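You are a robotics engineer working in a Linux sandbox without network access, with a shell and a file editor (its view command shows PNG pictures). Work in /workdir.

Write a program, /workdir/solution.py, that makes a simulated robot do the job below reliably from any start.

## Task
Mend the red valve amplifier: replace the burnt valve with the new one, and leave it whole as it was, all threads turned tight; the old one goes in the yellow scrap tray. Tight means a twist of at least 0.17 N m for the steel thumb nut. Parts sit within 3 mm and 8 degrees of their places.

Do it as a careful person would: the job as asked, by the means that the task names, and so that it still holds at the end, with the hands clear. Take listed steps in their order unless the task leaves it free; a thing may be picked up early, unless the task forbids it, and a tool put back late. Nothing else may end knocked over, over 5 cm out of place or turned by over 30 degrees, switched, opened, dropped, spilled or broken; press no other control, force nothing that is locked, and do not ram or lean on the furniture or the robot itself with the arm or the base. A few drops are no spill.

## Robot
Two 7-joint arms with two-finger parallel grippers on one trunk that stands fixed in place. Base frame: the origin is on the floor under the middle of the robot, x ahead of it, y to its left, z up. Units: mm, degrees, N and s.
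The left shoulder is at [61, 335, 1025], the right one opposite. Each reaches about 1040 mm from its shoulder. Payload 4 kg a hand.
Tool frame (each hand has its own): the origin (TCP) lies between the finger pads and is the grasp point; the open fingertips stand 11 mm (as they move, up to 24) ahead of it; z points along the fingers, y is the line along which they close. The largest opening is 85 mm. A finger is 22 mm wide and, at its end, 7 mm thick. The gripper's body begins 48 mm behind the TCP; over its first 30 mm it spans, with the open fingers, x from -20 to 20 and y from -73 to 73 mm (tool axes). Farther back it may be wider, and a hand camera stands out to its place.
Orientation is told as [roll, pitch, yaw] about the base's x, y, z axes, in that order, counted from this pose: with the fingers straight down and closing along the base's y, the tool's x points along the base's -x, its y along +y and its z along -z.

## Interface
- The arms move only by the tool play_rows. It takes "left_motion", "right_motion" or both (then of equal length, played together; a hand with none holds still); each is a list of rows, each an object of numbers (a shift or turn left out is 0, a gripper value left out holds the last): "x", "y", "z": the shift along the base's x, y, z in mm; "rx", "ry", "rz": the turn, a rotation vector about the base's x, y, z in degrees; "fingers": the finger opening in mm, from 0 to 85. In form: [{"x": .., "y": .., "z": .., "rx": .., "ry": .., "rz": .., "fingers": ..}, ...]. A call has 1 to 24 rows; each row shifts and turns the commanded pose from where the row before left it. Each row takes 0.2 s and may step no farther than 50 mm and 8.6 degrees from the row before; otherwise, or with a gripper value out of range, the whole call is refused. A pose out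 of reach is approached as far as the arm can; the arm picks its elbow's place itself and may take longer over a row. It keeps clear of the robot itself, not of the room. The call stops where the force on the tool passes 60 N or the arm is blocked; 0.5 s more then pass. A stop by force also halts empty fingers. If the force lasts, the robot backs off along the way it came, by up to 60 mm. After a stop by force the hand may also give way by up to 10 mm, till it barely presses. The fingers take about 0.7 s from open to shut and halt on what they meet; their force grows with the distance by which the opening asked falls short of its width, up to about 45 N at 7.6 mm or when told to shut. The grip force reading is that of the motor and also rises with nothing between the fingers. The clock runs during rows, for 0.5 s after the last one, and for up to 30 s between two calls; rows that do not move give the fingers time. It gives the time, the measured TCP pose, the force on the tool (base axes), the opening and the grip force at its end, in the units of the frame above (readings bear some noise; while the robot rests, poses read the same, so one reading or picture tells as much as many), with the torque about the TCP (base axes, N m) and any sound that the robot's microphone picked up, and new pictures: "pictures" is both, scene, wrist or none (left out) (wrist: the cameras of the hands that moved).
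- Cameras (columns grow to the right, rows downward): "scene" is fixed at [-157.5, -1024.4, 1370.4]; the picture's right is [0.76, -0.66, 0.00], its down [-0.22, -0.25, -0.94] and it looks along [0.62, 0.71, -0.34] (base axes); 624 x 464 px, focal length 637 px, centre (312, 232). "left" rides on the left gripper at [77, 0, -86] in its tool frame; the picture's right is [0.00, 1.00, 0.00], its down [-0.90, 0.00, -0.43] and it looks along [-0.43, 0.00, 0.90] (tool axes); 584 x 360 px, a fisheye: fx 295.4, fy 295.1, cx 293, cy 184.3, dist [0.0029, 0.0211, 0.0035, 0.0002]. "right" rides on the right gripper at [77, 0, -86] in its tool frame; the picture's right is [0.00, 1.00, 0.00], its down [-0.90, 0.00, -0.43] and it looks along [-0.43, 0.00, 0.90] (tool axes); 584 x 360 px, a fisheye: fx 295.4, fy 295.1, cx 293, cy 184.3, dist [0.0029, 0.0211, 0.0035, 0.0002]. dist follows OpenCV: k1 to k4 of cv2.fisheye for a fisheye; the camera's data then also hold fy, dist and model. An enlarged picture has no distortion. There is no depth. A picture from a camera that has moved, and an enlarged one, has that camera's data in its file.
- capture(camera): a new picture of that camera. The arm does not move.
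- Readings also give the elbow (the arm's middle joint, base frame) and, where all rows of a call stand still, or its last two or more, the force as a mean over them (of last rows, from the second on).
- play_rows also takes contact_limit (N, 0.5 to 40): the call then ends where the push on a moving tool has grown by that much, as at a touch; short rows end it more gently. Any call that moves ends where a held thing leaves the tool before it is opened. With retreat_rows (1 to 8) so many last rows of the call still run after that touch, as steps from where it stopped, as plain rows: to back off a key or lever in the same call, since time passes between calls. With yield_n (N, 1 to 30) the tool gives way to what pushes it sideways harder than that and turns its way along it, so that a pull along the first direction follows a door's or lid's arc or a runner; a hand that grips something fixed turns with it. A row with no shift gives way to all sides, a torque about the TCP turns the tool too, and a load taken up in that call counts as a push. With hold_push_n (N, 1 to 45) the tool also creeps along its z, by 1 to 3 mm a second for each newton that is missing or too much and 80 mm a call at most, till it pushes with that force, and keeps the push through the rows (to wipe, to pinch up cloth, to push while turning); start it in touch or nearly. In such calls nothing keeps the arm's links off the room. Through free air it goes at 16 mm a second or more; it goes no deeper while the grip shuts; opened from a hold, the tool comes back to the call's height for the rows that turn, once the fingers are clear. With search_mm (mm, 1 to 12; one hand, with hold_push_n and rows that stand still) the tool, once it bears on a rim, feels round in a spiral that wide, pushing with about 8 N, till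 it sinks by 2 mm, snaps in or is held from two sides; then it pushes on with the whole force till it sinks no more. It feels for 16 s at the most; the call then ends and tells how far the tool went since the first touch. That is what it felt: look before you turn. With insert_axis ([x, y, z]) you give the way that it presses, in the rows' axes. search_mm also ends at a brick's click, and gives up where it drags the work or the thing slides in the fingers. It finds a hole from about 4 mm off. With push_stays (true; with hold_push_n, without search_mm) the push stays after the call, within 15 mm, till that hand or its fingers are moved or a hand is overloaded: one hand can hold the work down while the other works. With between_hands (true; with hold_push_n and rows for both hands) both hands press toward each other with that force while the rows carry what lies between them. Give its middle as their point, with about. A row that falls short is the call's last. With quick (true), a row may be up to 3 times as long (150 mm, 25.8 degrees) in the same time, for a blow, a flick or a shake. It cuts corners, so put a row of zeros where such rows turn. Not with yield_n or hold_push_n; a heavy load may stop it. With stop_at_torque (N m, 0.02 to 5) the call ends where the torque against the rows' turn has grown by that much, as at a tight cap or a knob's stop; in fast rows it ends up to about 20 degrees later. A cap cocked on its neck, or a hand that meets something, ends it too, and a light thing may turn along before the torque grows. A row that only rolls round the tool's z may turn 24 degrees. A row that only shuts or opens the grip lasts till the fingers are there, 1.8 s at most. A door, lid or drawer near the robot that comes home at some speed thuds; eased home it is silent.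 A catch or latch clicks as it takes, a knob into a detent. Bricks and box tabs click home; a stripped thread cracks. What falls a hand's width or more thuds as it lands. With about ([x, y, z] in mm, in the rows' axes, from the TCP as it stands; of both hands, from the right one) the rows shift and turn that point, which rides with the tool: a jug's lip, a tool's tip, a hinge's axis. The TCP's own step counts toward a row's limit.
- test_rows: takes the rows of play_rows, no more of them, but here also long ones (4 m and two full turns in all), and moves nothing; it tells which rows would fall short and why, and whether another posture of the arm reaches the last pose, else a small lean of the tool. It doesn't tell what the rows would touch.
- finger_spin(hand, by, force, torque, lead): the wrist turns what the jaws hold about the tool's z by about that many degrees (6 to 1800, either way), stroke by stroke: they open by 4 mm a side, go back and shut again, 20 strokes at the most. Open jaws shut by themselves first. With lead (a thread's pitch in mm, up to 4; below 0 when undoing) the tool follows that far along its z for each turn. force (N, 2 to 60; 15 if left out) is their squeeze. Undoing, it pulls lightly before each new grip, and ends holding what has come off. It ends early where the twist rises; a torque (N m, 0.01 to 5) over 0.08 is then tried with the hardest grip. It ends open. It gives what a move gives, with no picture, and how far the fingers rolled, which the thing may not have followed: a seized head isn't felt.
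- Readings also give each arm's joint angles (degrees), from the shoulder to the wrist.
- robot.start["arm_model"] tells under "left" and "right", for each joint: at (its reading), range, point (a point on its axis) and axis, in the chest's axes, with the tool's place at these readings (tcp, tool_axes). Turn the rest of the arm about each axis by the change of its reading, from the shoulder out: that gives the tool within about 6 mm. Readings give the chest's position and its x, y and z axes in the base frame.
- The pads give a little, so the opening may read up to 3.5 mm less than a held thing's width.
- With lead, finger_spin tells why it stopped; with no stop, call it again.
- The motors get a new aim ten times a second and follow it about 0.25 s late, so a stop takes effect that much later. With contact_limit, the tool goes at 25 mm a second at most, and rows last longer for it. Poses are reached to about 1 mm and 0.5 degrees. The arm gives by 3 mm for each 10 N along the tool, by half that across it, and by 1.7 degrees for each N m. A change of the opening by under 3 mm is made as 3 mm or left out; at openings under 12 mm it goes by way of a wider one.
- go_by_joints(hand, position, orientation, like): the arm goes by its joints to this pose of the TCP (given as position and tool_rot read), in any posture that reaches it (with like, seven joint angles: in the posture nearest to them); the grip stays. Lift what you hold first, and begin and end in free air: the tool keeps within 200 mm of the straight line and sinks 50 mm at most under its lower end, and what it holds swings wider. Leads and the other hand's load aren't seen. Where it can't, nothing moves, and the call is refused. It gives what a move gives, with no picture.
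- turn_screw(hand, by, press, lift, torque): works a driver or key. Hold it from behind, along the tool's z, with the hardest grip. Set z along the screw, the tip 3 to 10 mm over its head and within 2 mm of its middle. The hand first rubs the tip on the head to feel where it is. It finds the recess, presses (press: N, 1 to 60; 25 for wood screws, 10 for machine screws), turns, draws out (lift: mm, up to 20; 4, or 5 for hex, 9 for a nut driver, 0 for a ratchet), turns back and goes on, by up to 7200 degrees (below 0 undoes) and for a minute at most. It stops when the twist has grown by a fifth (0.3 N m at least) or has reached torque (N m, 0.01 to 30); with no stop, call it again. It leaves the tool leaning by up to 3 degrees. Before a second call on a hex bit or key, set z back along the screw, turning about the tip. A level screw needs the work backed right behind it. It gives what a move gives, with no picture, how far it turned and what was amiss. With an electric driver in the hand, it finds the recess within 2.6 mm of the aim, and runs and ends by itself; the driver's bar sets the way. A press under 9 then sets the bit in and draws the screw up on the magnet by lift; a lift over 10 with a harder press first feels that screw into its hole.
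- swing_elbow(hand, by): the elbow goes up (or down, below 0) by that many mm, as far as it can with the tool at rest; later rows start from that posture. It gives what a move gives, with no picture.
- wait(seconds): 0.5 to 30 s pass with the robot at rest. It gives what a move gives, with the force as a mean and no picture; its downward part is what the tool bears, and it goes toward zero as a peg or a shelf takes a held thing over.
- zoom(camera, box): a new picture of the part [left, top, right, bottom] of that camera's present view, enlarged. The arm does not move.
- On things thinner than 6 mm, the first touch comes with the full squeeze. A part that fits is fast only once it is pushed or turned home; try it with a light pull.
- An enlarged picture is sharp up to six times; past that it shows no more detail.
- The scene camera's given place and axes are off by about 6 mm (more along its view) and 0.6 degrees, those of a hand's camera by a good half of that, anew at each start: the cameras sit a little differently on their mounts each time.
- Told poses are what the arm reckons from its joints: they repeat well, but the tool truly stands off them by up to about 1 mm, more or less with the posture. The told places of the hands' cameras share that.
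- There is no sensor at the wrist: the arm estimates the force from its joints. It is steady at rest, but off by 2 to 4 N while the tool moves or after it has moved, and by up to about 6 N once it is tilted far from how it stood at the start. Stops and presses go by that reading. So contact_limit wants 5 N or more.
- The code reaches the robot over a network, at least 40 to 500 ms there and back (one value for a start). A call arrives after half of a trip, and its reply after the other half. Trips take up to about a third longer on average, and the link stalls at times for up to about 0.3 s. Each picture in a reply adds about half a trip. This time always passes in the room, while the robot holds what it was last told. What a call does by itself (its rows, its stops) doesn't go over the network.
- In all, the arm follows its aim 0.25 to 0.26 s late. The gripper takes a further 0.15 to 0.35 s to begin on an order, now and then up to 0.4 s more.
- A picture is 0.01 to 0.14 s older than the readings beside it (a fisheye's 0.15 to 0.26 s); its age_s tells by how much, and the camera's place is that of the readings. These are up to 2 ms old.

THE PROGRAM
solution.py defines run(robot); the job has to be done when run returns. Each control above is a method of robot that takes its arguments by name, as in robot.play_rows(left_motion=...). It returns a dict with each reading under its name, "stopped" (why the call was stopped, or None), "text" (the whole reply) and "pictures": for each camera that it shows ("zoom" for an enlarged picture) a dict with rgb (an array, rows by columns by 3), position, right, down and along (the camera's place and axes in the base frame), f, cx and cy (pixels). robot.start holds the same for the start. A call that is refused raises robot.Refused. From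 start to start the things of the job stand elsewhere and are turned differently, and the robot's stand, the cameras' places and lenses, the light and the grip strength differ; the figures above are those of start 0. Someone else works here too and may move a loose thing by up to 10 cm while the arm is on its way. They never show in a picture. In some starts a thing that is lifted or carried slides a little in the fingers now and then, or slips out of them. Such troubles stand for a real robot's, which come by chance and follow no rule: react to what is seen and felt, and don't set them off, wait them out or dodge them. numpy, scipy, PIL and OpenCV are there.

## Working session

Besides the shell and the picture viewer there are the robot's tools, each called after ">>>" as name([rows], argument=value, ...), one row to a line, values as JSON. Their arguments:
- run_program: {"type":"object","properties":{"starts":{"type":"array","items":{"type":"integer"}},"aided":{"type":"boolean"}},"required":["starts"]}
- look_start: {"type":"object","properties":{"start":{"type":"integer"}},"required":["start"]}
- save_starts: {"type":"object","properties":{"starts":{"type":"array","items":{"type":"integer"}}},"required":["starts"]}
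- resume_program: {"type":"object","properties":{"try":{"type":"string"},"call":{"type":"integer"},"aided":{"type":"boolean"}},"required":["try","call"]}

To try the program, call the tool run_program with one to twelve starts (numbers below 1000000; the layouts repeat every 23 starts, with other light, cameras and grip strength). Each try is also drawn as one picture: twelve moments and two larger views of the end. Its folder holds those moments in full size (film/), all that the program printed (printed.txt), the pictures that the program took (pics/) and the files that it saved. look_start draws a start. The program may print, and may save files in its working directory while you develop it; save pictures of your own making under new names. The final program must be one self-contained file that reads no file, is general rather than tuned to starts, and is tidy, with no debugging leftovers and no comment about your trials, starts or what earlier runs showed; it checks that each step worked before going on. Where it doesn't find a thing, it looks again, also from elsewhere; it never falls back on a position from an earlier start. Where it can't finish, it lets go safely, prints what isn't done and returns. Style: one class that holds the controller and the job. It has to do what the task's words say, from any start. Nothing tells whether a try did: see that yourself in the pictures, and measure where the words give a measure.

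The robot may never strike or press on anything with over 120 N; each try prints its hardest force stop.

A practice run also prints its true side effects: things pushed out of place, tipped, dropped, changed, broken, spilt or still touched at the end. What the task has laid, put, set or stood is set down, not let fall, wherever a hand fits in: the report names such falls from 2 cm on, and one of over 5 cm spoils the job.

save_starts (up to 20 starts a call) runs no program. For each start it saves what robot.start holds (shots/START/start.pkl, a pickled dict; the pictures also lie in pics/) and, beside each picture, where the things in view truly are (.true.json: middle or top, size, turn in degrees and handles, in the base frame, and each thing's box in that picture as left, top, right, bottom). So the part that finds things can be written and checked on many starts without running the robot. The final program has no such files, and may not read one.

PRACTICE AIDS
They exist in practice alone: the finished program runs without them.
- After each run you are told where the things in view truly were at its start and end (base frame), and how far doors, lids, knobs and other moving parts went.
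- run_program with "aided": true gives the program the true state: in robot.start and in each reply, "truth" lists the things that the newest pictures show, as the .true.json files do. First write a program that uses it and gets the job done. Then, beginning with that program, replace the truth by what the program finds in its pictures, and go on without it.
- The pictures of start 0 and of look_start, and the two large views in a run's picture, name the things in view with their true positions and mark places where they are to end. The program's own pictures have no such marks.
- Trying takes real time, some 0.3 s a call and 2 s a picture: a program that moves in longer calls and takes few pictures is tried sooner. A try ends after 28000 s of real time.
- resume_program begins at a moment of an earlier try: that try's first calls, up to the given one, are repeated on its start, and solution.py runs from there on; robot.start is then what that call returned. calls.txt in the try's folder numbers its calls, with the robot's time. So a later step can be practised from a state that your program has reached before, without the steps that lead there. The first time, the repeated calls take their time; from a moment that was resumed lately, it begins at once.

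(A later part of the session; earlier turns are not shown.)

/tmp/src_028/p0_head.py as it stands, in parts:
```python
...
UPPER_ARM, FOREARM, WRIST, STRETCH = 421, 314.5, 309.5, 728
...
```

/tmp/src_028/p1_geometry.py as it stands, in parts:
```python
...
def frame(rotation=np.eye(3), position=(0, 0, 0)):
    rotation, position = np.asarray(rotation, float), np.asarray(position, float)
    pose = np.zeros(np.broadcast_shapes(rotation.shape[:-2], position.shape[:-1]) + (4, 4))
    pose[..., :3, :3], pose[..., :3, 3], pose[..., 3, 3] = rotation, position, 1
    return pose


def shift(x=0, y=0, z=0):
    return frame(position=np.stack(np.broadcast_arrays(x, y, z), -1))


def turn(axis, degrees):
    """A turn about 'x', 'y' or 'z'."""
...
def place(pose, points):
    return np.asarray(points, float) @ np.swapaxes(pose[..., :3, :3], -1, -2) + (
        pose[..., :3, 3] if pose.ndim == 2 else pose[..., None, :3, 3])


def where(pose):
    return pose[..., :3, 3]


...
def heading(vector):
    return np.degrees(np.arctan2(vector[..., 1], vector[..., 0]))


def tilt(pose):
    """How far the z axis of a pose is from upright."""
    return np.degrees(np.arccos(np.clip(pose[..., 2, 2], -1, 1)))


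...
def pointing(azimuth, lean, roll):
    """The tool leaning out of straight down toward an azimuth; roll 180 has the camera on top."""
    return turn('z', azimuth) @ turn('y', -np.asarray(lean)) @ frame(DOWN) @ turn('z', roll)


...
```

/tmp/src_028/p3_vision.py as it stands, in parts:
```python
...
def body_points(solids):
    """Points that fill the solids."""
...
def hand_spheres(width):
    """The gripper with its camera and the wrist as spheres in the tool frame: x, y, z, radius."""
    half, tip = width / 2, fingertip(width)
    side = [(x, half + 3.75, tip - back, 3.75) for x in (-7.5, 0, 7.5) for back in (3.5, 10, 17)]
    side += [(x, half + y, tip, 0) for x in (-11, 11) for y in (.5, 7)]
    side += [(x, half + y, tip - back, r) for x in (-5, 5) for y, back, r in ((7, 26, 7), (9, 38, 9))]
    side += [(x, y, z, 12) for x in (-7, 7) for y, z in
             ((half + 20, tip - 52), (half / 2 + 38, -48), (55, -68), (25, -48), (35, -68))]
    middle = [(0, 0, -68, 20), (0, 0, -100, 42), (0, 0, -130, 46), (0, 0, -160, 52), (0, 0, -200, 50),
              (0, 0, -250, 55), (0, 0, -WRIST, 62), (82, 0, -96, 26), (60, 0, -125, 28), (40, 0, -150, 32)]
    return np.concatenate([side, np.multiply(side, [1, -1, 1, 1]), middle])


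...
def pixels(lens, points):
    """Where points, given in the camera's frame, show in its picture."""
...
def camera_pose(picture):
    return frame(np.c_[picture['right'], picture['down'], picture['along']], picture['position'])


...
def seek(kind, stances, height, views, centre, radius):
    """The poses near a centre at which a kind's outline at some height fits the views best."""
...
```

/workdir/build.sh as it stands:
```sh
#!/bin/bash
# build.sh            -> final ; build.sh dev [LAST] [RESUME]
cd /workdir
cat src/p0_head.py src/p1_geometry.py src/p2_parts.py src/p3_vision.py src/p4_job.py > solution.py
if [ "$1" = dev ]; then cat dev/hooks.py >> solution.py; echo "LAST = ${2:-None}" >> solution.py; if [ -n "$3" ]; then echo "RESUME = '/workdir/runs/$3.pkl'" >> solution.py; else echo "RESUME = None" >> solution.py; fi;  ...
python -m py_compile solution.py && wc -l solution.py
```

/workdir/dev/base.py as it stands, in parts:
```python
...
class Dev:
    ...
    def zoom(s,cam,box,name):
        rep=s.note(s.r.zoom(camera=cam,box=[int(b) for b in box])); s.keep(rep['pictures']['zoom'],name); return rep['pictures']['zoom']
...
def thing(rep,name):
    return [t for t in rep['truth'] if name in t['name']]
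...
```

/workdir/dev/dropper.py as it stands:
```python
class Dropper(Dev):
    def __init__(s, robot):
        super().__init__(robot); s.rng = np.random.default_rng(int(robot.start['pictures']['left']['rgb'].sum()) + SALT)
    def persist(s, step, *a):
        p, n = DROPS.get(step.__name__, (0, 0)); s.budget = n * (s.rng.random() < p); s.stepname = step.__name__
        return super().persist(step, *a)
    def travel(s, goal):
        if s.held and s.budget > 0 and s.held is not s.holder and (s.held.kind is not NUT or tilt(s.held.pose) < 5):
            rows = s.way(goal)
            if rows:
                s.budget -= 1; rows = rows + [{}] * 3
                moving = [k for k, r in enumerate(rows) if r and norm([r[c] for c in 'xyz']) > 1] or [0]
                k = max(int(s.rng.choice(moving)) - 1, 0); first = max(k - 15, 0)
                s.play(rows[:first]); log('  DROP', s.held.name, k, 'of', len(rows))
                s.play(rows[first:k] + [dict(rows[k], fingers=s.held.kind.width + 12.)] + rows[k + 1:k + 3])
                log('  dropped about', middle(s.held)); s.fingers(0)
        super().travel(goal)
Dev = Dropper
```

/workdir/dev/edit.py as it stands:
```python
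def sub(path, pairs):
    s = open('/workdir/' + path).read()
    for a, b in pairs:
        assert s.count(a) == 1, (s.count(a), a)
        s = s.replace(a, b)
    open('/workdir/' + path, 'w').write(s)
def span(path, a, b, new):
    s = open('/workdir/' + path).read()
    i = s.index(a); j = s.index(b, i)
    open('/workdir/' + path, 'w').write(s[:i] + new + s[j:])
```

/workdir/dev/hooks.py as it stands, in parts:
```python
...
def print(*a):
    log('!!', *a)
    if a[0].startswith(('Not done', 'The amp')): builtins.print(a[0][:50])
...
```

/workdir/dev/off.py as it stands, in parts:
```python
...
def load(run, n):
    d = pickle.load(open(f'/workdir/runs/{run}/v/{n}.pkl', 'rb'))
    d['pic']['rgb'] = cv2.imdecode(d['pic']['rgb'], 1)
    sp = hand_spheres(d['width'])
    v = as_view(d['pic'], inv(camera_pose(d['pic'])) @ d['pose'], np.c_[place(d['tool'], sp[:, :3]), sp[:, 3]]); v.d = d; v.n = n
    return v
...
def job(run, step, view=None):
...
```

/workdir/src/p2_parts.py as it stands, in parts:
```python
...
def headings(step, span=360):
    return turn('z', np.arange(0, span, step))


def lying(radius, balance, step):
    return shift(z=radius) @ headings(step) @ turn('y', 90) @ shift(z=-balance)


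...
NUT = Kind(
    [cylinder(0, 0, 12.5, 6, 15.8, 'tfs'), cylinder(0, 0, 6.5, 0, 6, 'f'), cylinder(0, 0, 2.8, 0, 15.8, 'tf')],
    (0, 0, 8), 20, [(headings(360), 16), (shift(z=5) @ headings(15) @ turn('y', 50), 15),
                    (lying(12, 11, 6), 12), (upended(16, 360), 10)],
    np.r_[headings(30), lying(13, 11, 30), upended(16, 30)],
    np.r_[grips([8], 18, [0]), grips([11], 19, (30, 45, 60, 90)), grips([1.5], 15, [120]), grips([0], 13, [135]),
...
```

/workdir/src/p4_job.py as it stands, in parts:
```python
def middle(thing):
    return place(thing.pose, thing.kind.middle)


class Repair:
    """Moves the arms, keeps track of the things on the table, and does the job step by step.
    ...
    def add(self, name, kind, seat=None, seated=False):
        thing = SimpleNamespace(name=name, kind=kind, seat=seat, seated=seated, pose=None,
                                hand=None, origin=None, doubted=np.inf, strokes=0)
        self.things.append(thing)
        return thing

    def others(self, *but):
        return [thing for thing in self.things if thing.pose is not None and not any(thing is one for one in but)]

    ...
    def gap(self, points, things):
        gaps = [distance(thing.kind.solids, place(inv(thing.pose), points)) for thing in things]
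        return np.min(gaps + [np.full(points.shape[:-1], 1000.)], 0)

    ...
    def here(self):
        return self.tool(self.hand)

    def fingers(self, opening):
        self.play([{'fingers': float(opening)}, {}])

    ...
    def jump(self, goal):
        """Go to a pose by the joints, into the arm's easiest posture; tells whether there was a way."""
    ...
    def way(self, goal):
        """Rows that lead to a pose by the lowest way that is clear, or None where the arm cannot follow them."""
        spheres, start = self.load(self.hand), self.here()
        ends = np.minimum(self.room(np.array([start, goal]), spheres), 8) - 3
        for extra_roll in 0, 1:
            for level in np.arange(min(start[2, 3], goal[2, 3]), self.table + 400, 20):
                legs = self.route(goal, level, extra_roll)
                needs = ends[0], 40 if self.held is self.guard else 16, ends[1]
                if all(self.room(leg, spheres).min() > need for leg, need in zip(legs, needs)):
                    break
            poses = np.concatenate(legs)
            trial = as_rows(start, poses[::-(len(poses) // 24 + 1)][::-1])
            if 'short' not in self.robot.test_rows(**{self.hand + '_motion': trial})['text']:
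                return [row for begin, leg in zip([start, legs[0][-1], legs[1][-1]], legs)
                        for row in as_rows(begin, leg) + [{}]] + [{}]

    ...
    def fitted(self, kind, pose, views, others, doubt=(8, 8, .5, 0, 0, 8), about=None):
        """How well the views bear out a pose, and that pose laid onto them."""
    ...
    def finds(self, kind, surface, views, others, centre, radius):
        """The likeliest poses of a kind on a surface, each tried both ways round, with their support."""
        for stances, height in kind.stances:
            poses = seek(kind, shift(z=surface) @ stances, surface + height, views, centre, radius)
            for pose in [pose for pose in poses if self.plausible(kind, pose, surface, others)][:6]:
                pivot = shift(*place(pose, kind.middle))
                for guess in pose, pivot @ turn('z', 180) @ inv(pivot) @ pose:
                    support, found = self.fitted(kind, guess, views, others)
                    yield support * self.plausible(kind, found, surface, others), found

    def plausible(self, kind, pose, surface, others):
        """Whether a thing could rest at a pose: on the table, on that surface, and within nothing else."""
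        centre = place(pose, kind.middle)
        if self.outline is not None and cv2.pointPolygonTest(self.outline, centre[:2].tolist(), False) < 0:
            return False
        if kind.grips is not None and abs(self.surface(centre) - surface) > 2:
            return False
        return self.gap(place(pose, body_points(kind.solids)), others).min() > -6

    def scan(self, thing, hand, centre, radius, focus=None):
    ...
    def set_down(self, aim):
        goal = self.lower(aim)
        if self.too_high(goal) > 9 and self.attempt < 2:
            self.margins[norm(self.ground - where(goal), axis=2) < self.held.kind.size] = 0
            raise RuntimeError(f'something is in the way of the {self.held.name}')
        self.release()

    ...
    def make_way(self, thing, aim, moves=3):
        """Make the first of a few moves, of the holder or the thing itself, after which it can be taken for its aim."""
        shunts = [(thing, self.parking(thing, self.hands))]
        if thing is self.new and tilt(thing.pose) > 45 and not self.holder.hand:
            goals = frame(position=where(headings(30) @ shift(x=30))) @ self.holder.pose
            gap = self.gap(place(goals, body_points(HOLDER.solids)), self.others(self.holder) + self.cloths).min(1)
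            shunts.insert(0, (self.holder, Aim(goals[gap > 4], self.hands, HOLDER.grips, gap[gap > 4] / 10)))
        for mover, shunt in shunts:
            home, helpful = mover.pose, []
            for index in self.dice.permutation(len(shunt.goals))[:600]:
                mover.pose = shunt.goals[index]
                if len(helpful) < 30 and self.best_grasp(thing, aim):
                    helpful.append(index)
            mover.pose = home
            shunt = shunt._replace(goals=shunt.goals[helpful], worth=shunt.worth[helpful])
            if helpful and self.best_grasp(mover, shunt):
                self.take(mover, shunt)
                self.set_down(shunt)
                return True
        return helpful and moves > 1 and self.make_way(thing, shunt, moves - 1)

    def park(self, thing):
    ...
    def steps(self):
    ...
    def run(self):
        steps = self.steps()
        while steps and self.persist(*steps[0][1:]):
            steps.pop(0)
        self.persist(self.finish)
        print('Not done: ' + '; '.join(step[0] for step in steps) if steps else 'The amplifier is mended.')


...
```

View /tmp/m.png

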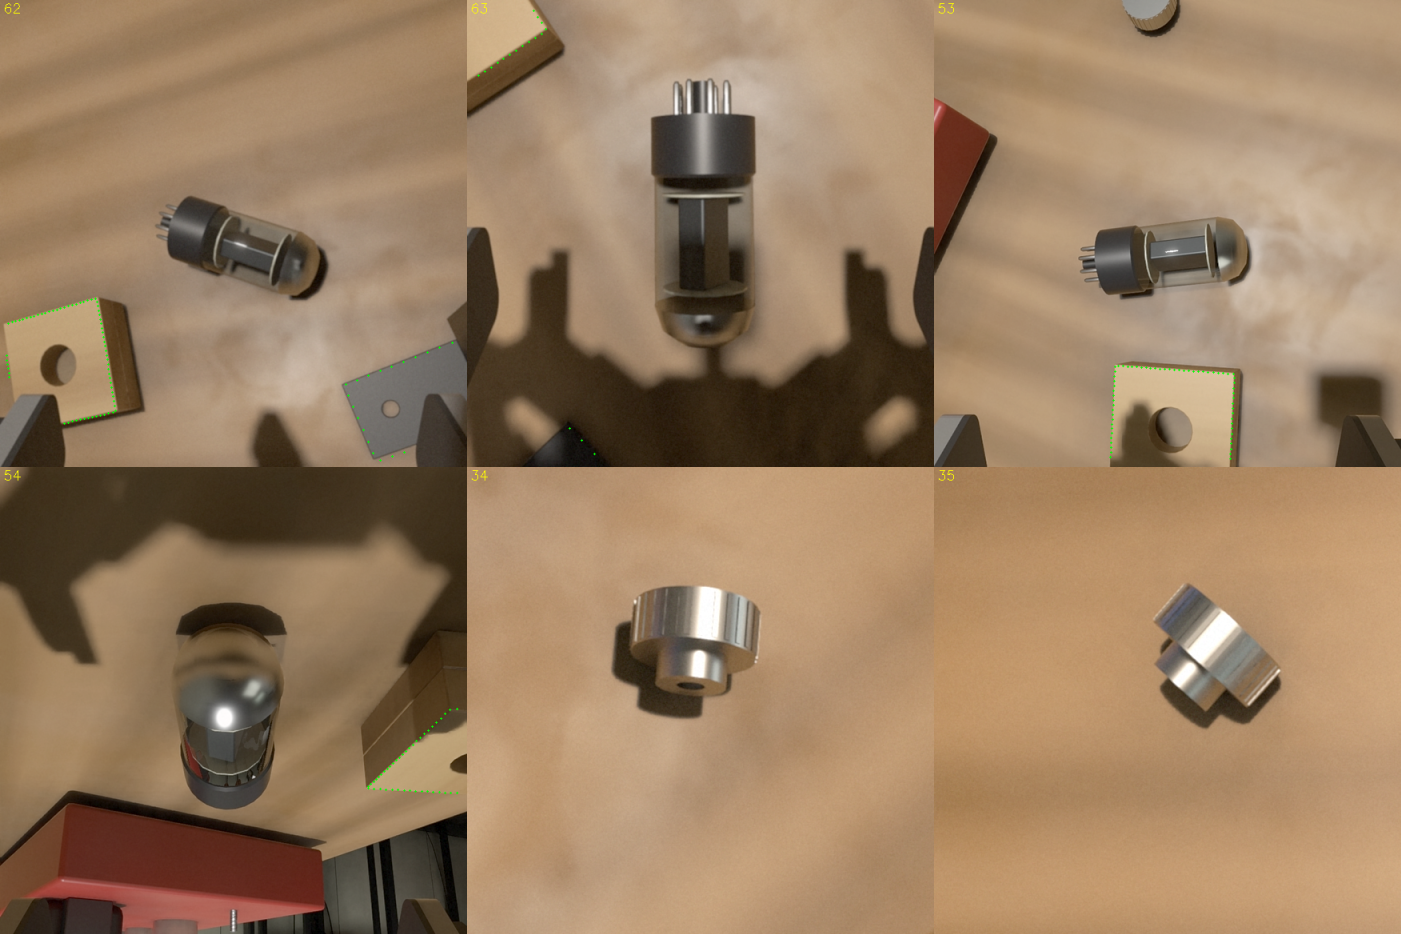

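```bash
cd /workdir && grep -c "met something" runs/02[5-9]*/log.txt runs/03*/log.txt | grep -v ":0"; cat > /tmp/a.py <<'E'
exec(open('/workdir/dev/off.py').read())
for R,n,st,z in (('030_start128',63,5,791.7),('030_start125',54,5,779.4)):
    v=load(R,n); j=job(R,st,v); T=v.d['tool'].copy(); T[2,3]=z
    print(R,T[:3].round(2))
    G=j.guard.pose
    xs,ys=np.meshgrid(np.linspace(-87.5,87.5,60),np.linspace(-27.6,27.6,20))
    P=place(inv(T)@G,np.c_[xs.ravel(),ys.ravel(),np.full(xs.size,88)])
    sp=hand_spheres(42); d=norm(P[:,None]-sp[:,:3],axis=2)-sp[:,3]; i,k=np.unravel_index(d.argmin(),d.shape)
    print('  nearest guard point in tool frame',P[i],d.min(),sp[k]); C=place(T,sp[:,:3]); h=C[:,2]-sp[:,3]-750; print('  table',h.min(),sp[h.argmin()])
# nut
R='030_start123'; vs=[load(R,n) for n in (34,35)]; j=job(R,2,vs[0]); j.hand='left'
c=np.array([561,186,762.]); nut=j.nuts[1]
best=[]
for a in range(0,360,10):
    p=shift(c[0],c[1],j.table)@lying(12,8,360)[0]; p=shift(*c)@turn('z',a)@inv(shift(*c))@p
    s,q=j.fitted(NUT,p,vs,[]); best.append((round(s,2),a,place(q,NUT.middle).round(1),round(heading(q[:3,2]))))
print(sorted(best,key=lambda b:-b[0])[:6])
st,h=NUT.stances[2]
for p in seek(NUT,shift(z=j.table)@st,j.table+h,vs,middle(nut),25)[:8]: print(place(p,NUT.middle),round(heading(p[:3,2])), j.plausible(NUT,p,j.table,j.others(nut)), round(j.fitted(NUT,p,vs,[])[0],2))
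E
python /tmp/a.py; grep "spot left thumb" runs/030_start123/log.txt | grep True | cut -c1-200
```

```text
runs/027_start79/log.txt:1
runs/030_start125/log.txt:1
runs/030_start128/log.txt:3
030_start128 [[   0.41    0.88    0.23  634.9 ]
 [   0.76   -0.47    0.44 -465.4 ]
 [   0.5    -0.01   -0.87  791.7 ]]
  nearest guard point in tool frame [-52.41  -0.14 -82.53] 13.242031544660968 [   0.    0. -100.   42.]
  table 16.614866708045952 [-11.    28.    22.37   0.  ]
030_start125 [[  -0.23   -0.94    0.24  366.5 ]
 [  -0.67    0.33    0.67 -644.9 ]
 [  -0.71   -0.     -0.71  779.4 ]]
  nearest guard point in tool frame [  76.62   25.73 -158.12] 13.48719721540882 [  40.    0. -150.   32.]
  table 5.747980703372036 [11.   28.   22.37  0.  ]
[(np.float64(0.89), 300, array([561.2, 186. , 761.9]), -41), (np.float64(0.89), 310, array([561.2, 186. , 761.9]), -41), (np.float64(0.89), 320, array([561.2, 186. , 761.9]), -41), (np.float64(0.89), 330, array([561.2, 186. , 761.9]), -41), (np.float64(0.58), 340, array([563.7, 189.5, 762.2]), -34), (np.float64(0.45), 230, array([566.1, 184.9, 762. ]), -131)]
[565.44 194.68 762.24] -126 True 0.42
[561.91 179.83 762.24] 54 True 0.42
[562.36 185.27 762.24] 84 True 0.29
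[562.18 189.66 762.24] 60 True 0.33
[562.36 192.24 762.24] -84 True 0.3
[567.68 185.48 762.24] -132 True 0.47
[559.68 181.48 762.24] -132 True 0.42
[561.45 185.26 762.24] -42 True 0.89
  spot left thumb nut r130 right views [48, 49] True [0.51, 0.48, 0.45, 0.39] at [874.1 111.4 760.3] err [313.1 -74.6  -1.7] yaw 74.0/-131.0 tilt 50.0/90 cpu 6.4
  spot left thumb nut r130 right views [64, 65] True [0.9, 0.89, 0.51, 0.48] at [ 615.7 -436.3  758.3] err [-0.3  0.7  0.3] yaw 0.1/-37.0 tilt 0.0/0 cpu 3.9
  spot left thumb nut r25 left views [66, 67] True [0.95] at [ 616.7 -436.3  758.2] err [0.7 0.7 0.2] yaw 1.3/-37.0 tilt 0.0/0 cpu 0.1
```

```bash
cd /workdir && ls runs/030_start128/film | tr '\n' ' '; python - <<'E'
import cv2,numpy as np,glob
f=sorted(glob.glob('/workdir/runs/030_start128/film/*'))
ims=[cv2.imread(x) for x in f]; print([i.shape for i in ims][:14:4])
sel=[ims[k] for k in (7,8,9)]
cv2.imwrite('/tmp/m.png',np.hstack(sel))
E
```

```text
00_0s.png 01_43s.png 02_89s.png 03_118s.png 04_168s.png 05_244s.png 06_352s.png 07_499s.png 08_690s.png 09_808s.png 10_945s.png 11_1061s.png [(400, 640, 3), (400, 640, 3), (400, 640, 3)]
```

View /tmp/m.png

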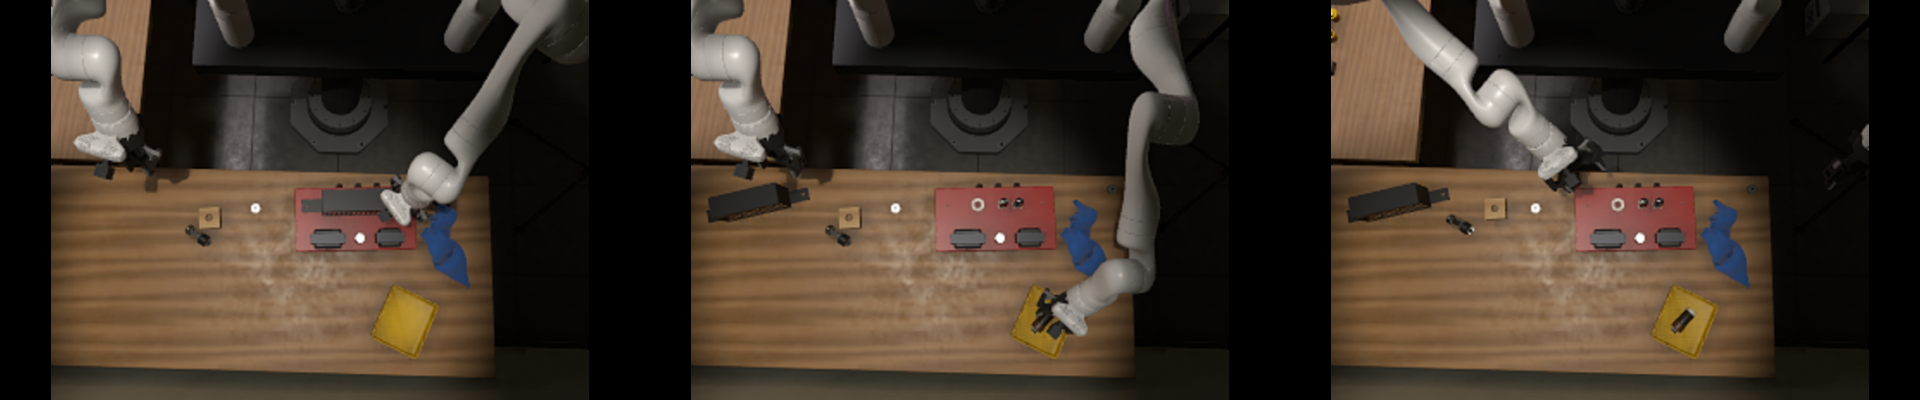

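```bash
cd /workdir && cat > dev/extra.py <<'E'
def run(robot):
    j = Repair(robot); j.hand = 'right'; out = []
    lens = robot.start['pictures']['scene']; cam = camera_pose(lens)
    for yaw in (140, 50):
        goal = shift(430, -450, 1000) @ pointing(yaw, 0, 0)
        j.jump(goal); j.fingers(42)
        c = pixels(lens, place(inv(cam), place(j.here(), [0, 0, -100])))
        p = robot.zoom(camera='scene', box=[c[0] - 110, c[1] - 110, c[0] + 110, c[1] + 110])['pictures']['zoom']
        out.append((dict(p), j.here()))
    pickle.dump(out, open('hand.pkl', 'wb'))
E
./build.sh dev
```

```text
1467 solution.py
```

>>> run_program(starts=[0], aided=true)

```text
start 0: the program ran to its end; ended at 19 s after 6 calls; force stops 0; side effects: none; picture: runs/031_start0/film.png
truly, at the start (base frame, mm): red valve amplifier middle [650.0, -24.0, 799.0], turned -92.0 degrees; black valve guard middle [620.0, -23.0, 840.0], turned -92.0 degrees; small valve middle [622.0, 37.0, 828.0], turned -92.0 degrees; small valve middle [621.0, -3.0, 828.0], turned -92.0 degrees; new valve middle [769.0, -408.0, 766.0], turned -32.0 degrees; steel thumb nut middle [625.0, 103.0, 807.0], turned -92.0 degrees; steel thumb nut middle [616.0, -149.0, 807.0], turned -92.0 degrees; burnt valve middle [619.0, -69.0, 837.0], turned -92.0 degrees; yellow scrap tray top [930.0, 194.0, 754.0], turned -111.0 degrees; blue cloth middle [718.0, 260.0, 771.0], its own corners [[605.0, 240.0, 751.0], [709.0, 260.0, 751.0], [843.0, 333.0, 752.0], [680.0, 218.0, 754.0]], 18% lying open
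truly, at the end (base frame, mm): red valve amplifier middle [650.0, -24.0, 799.0], turned -92.0 degrees; black valve guard middle [620.0, -23.0, 840.0], turned -92.0 degrees; small valve middle [622.0, 37.0, 828.0], turned -92.0 degrees; small valve middle [621.0, -3.0, 828.0], turned -92.0 degrees; new valve middle [769.0, -408.0, 766.0], turned -32.0 degrees; steel thumb nut middle [625.0, 103.0, 807.0], turned -92.0 degrees; steel thumb nut middle [616.0, -149.0, 807.0], turned -92.0 degrees; burnt valve middle [619.0, -69.0, 837.0], turned -92.0 degrees; yellow scrap tray top [930.0, 194.0, 754.0], turned -111.0 degrees; wooden valve holder middle [699.0, -344.0, 762.0], turned -97.0 degrees; blue cloth middle [718.0, 260.0, 771.0], its own corners [[605.0, 240.0, 751.0], [709.0, 260.0, 751.0], [843.0, 333.0, 752.0], [680.0, 218.0, 754.0]], 18% lying open
```

```bash
cd /workdir && cat > /tmp/a.py <<'E'
exec(open('/workdir/dev/off.py').read())
ims=[]
for p,T in pickle.load(open('/workdir/runs/031_start0/hand.pkl','rb')):
    im=(255*(p['rgb'][...,::-1]/255)**.55).astype(np.uint8).copy(); im=cv2.resize(im,None,fx=1.3,fy=1.3)
    sp=hand_spheres(42); c=place(inv(camera_pose(p))@T,sp[:,:3])
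    for u,cc,r in zip(pixels(p,c)*1.3,c,sp[:,3]):
        if r>8: cv2.circle(im,(int(u[0]),int(u[1])),int(1.3*p['f']*r/cc[2]),(0,255,0),1)
    ims.append(im)
cv2.imwrite('/tmp/m.png',np.hstack(ims)); print(ims[0].shape)
E
python /tmp/a.py
```

```text
(603, 811, 3)
```

View /tmp/m.png

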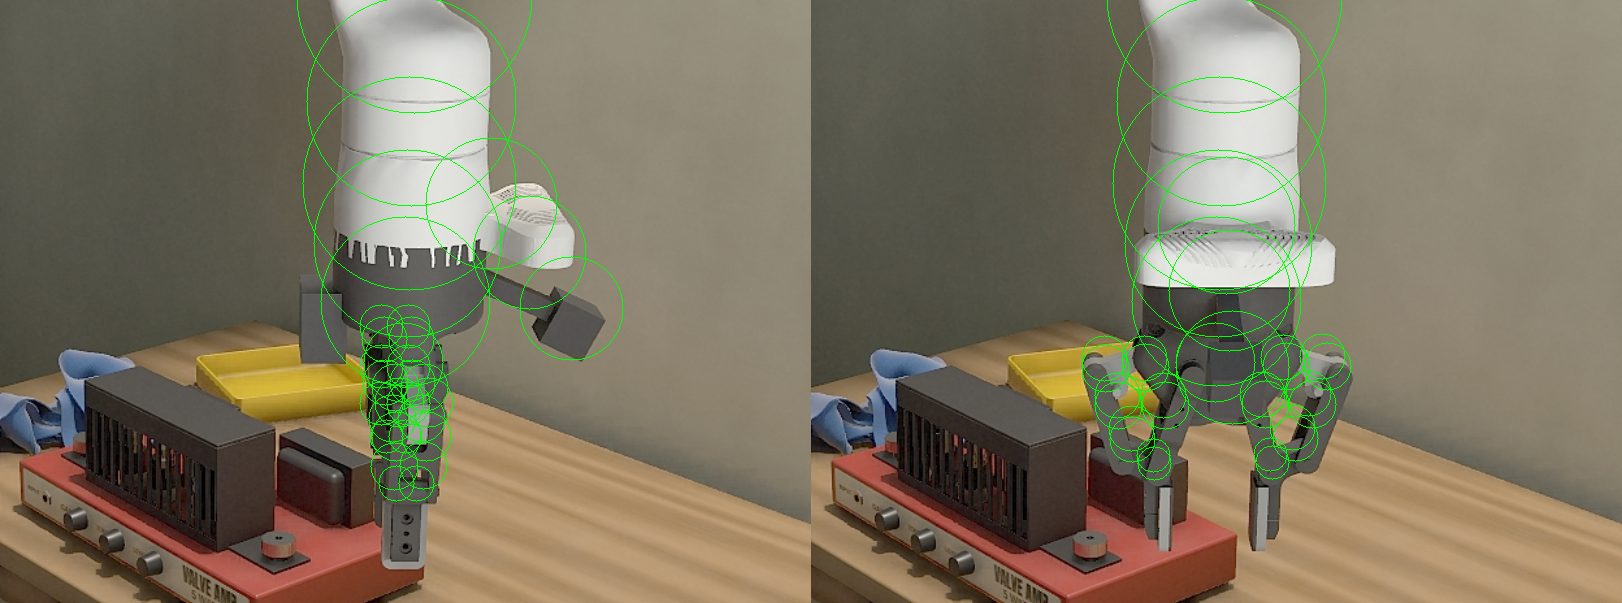

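```bash
cd /workdir && rm dev/extra.py && python - <<'E'
exec(open('dev/edit.py').read())
sub('src/p3_vision.py', [
("""    middle = [(0, 0, -68, 20), (0, 0, -100, 42), (0, 0, -130, 46), (0, 0, -160, 52), (0, 0, -200, 50),
              (0, 0, -250, 55), (0, 0, -WRIST, 62), (82, 0, -96, 26), (60, 0, -125, 28), (40, 0, -150, 32)]
    return np.concatenate([side, np.multiply(side, [1, -1, 1, 1]), middle])""",
"""    side += [(60, 30, -150, 26)]
    middle = [(0, 0, -68, 20), (0, 0, -100, 42), (0, 0, -130, 46), (0, 0, -160, 52), (0, 0, -200, 50),
              (0, 0, -250, 55), (0, 0, -WRIST, 62), (82, 0, -96, 26), (60, 0, -150, 26), (55, 0, -118, 18),
              (-42, 0, -92, 16), (-42, 0, -115, 16)]
    return np.concatenate([side, np.multiply(side, [1, -1, 1, 1]), middle])""")])
sub('src/p4_job.py', [
("""        return self.gap(place(pose, body_points(kind.solids)), others).min() > -6
""", """        if any(other.kind is kind and norm(middle(other) - centre) < 15 for other in others):
            return False
        return self.gap(place(pose, body_points(kind.solids)), others).min() > -6
"""),
("40 if self.held is self.guard else 16", "32 if self.held is self.guard else 16"),
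])
E
ls -d runs/02[578]_start* runs/030* | wc -l; python - <<'E'
import glob,re,os
seen={}
for d in sorted(glob.glob('/workdir/runs/0[23]*_start*')):
    if int(os.path.basename(d)[:3])>=25 and os.path.exists(d+'/state1.pkl'): seen[int(d.split('start')[1])%23]=os.path.basename(d)
open('/tmp/layouts','w').write(' '.join(seen[k] for k in sorted(seen))); print(len(seen))
E
(timeout 550 python -W ignore dev/dry.py $(cat /tmp/layouts | cut -d' ' -f1-12) > /tmp/d1.txt 2>&1 &  timeout 550 python -W ignore dev/dry.py $(cat /tmp/layouts | cut -d' ' -f13-) > /tmp/d2.txt 2>&1; wait); cat /tmp/d1.txt /tmp/d2.txt | grep -v -E "^   (take|put|jump)" | sed 's/The amplifier is mended./ok/' | paste - - | cut -c1-100
```

```text
48
23
ok	030_start115 rows 2906 cpu 1.9
ok	030_start116 rows 2953 cpu 2.2
ok	030_start117 rows 2863 cpu 2.4
ok	030_start118 rows 2900 cpu 2.1
ok	030_start119 rows 2933 cpu 1.9
ok	030_start120 rows 2884 cpu 1.7
ok	028_start98 rows 2950 cpu 3.2
ok	030_start122 rows 2874 cpu 2.2
ok	030_start123 rows 2863 cpu 2.6
ok	028_start101 rows 2946 cpu 2.8
ok	030_start125 rows 2892 cpu 4.4
ok	030_start126 rows 2986 cpu 2.5
ok	028_start104 rows 2849 cpu 2.5
ok	030_start128 rows 2972 cpu 2.9
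ok	030_start129 rows 2841 cpu 2.8
ok	028_start107 rows 2989 cpu 2.7
ok	028_start85 rows 2905 cpu 2.3
ok	028_start109 rows 2947 cpu 2.9
ok	028_start110 rows 2830 cpu 3.6
ok	027_start65 rows 2947 cpu 2.2
ok	028_start112 rows 2888 cpu 2.1
ok	028_start113 rows 2842 cpu 2.9
ok	028_start68 rows 2959 cpu 2.3
```

```bash
cd /workdir && python - <<'E'
exec(open('dev/edit.py').read())
sub('src/p4_job.py', [
("""        if thing is self.new and tilt(thing.pose) > 45 and not self.holder.hand:
            goals = frame(position=where(headings(30) @ shift(x=30))) @ self.holder.pose
""", """        if thing is self.new and tilt(thing.pose) > 45:
            goals = frame(position=where(headings(30) @ shift(x=30)) - self.holder.moved) @ self.holder.pose
"""),
("""                self.set_down(shunt)
                return True
""", """                self.set_down(shunt)
                mover.moved += (where(mover.pose) - where(home)) * [1, 1, 0]
                return True
"""),
("doubted=np.inf, strokes=0)", "doubted=np.inf, moved=np.zeros(3), strokes=0)"),
("if self.plausible(kind, pose, surface, others)][:6]:", "if self.plausible(kind, pose, surface, others)][:12]:"),
])
E
cat > dev/extra.py <<'E'
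SALT = 0; DROPS = {'remove_nut': (1, 1), 'fit_nut': (1, 2)}
E
cat dev/dropper.py >> dev/extra.py; cat >> dev/extra.py <<'E'
def _steps(s):
    st = Repair.steps(s); k = int(s.rng.integers(2)); return [st[0], st[1 + k], st[7 + k]]
Dropper.steps = _steps
E
./build.sh dev
```

```text
1484 solution.py
```

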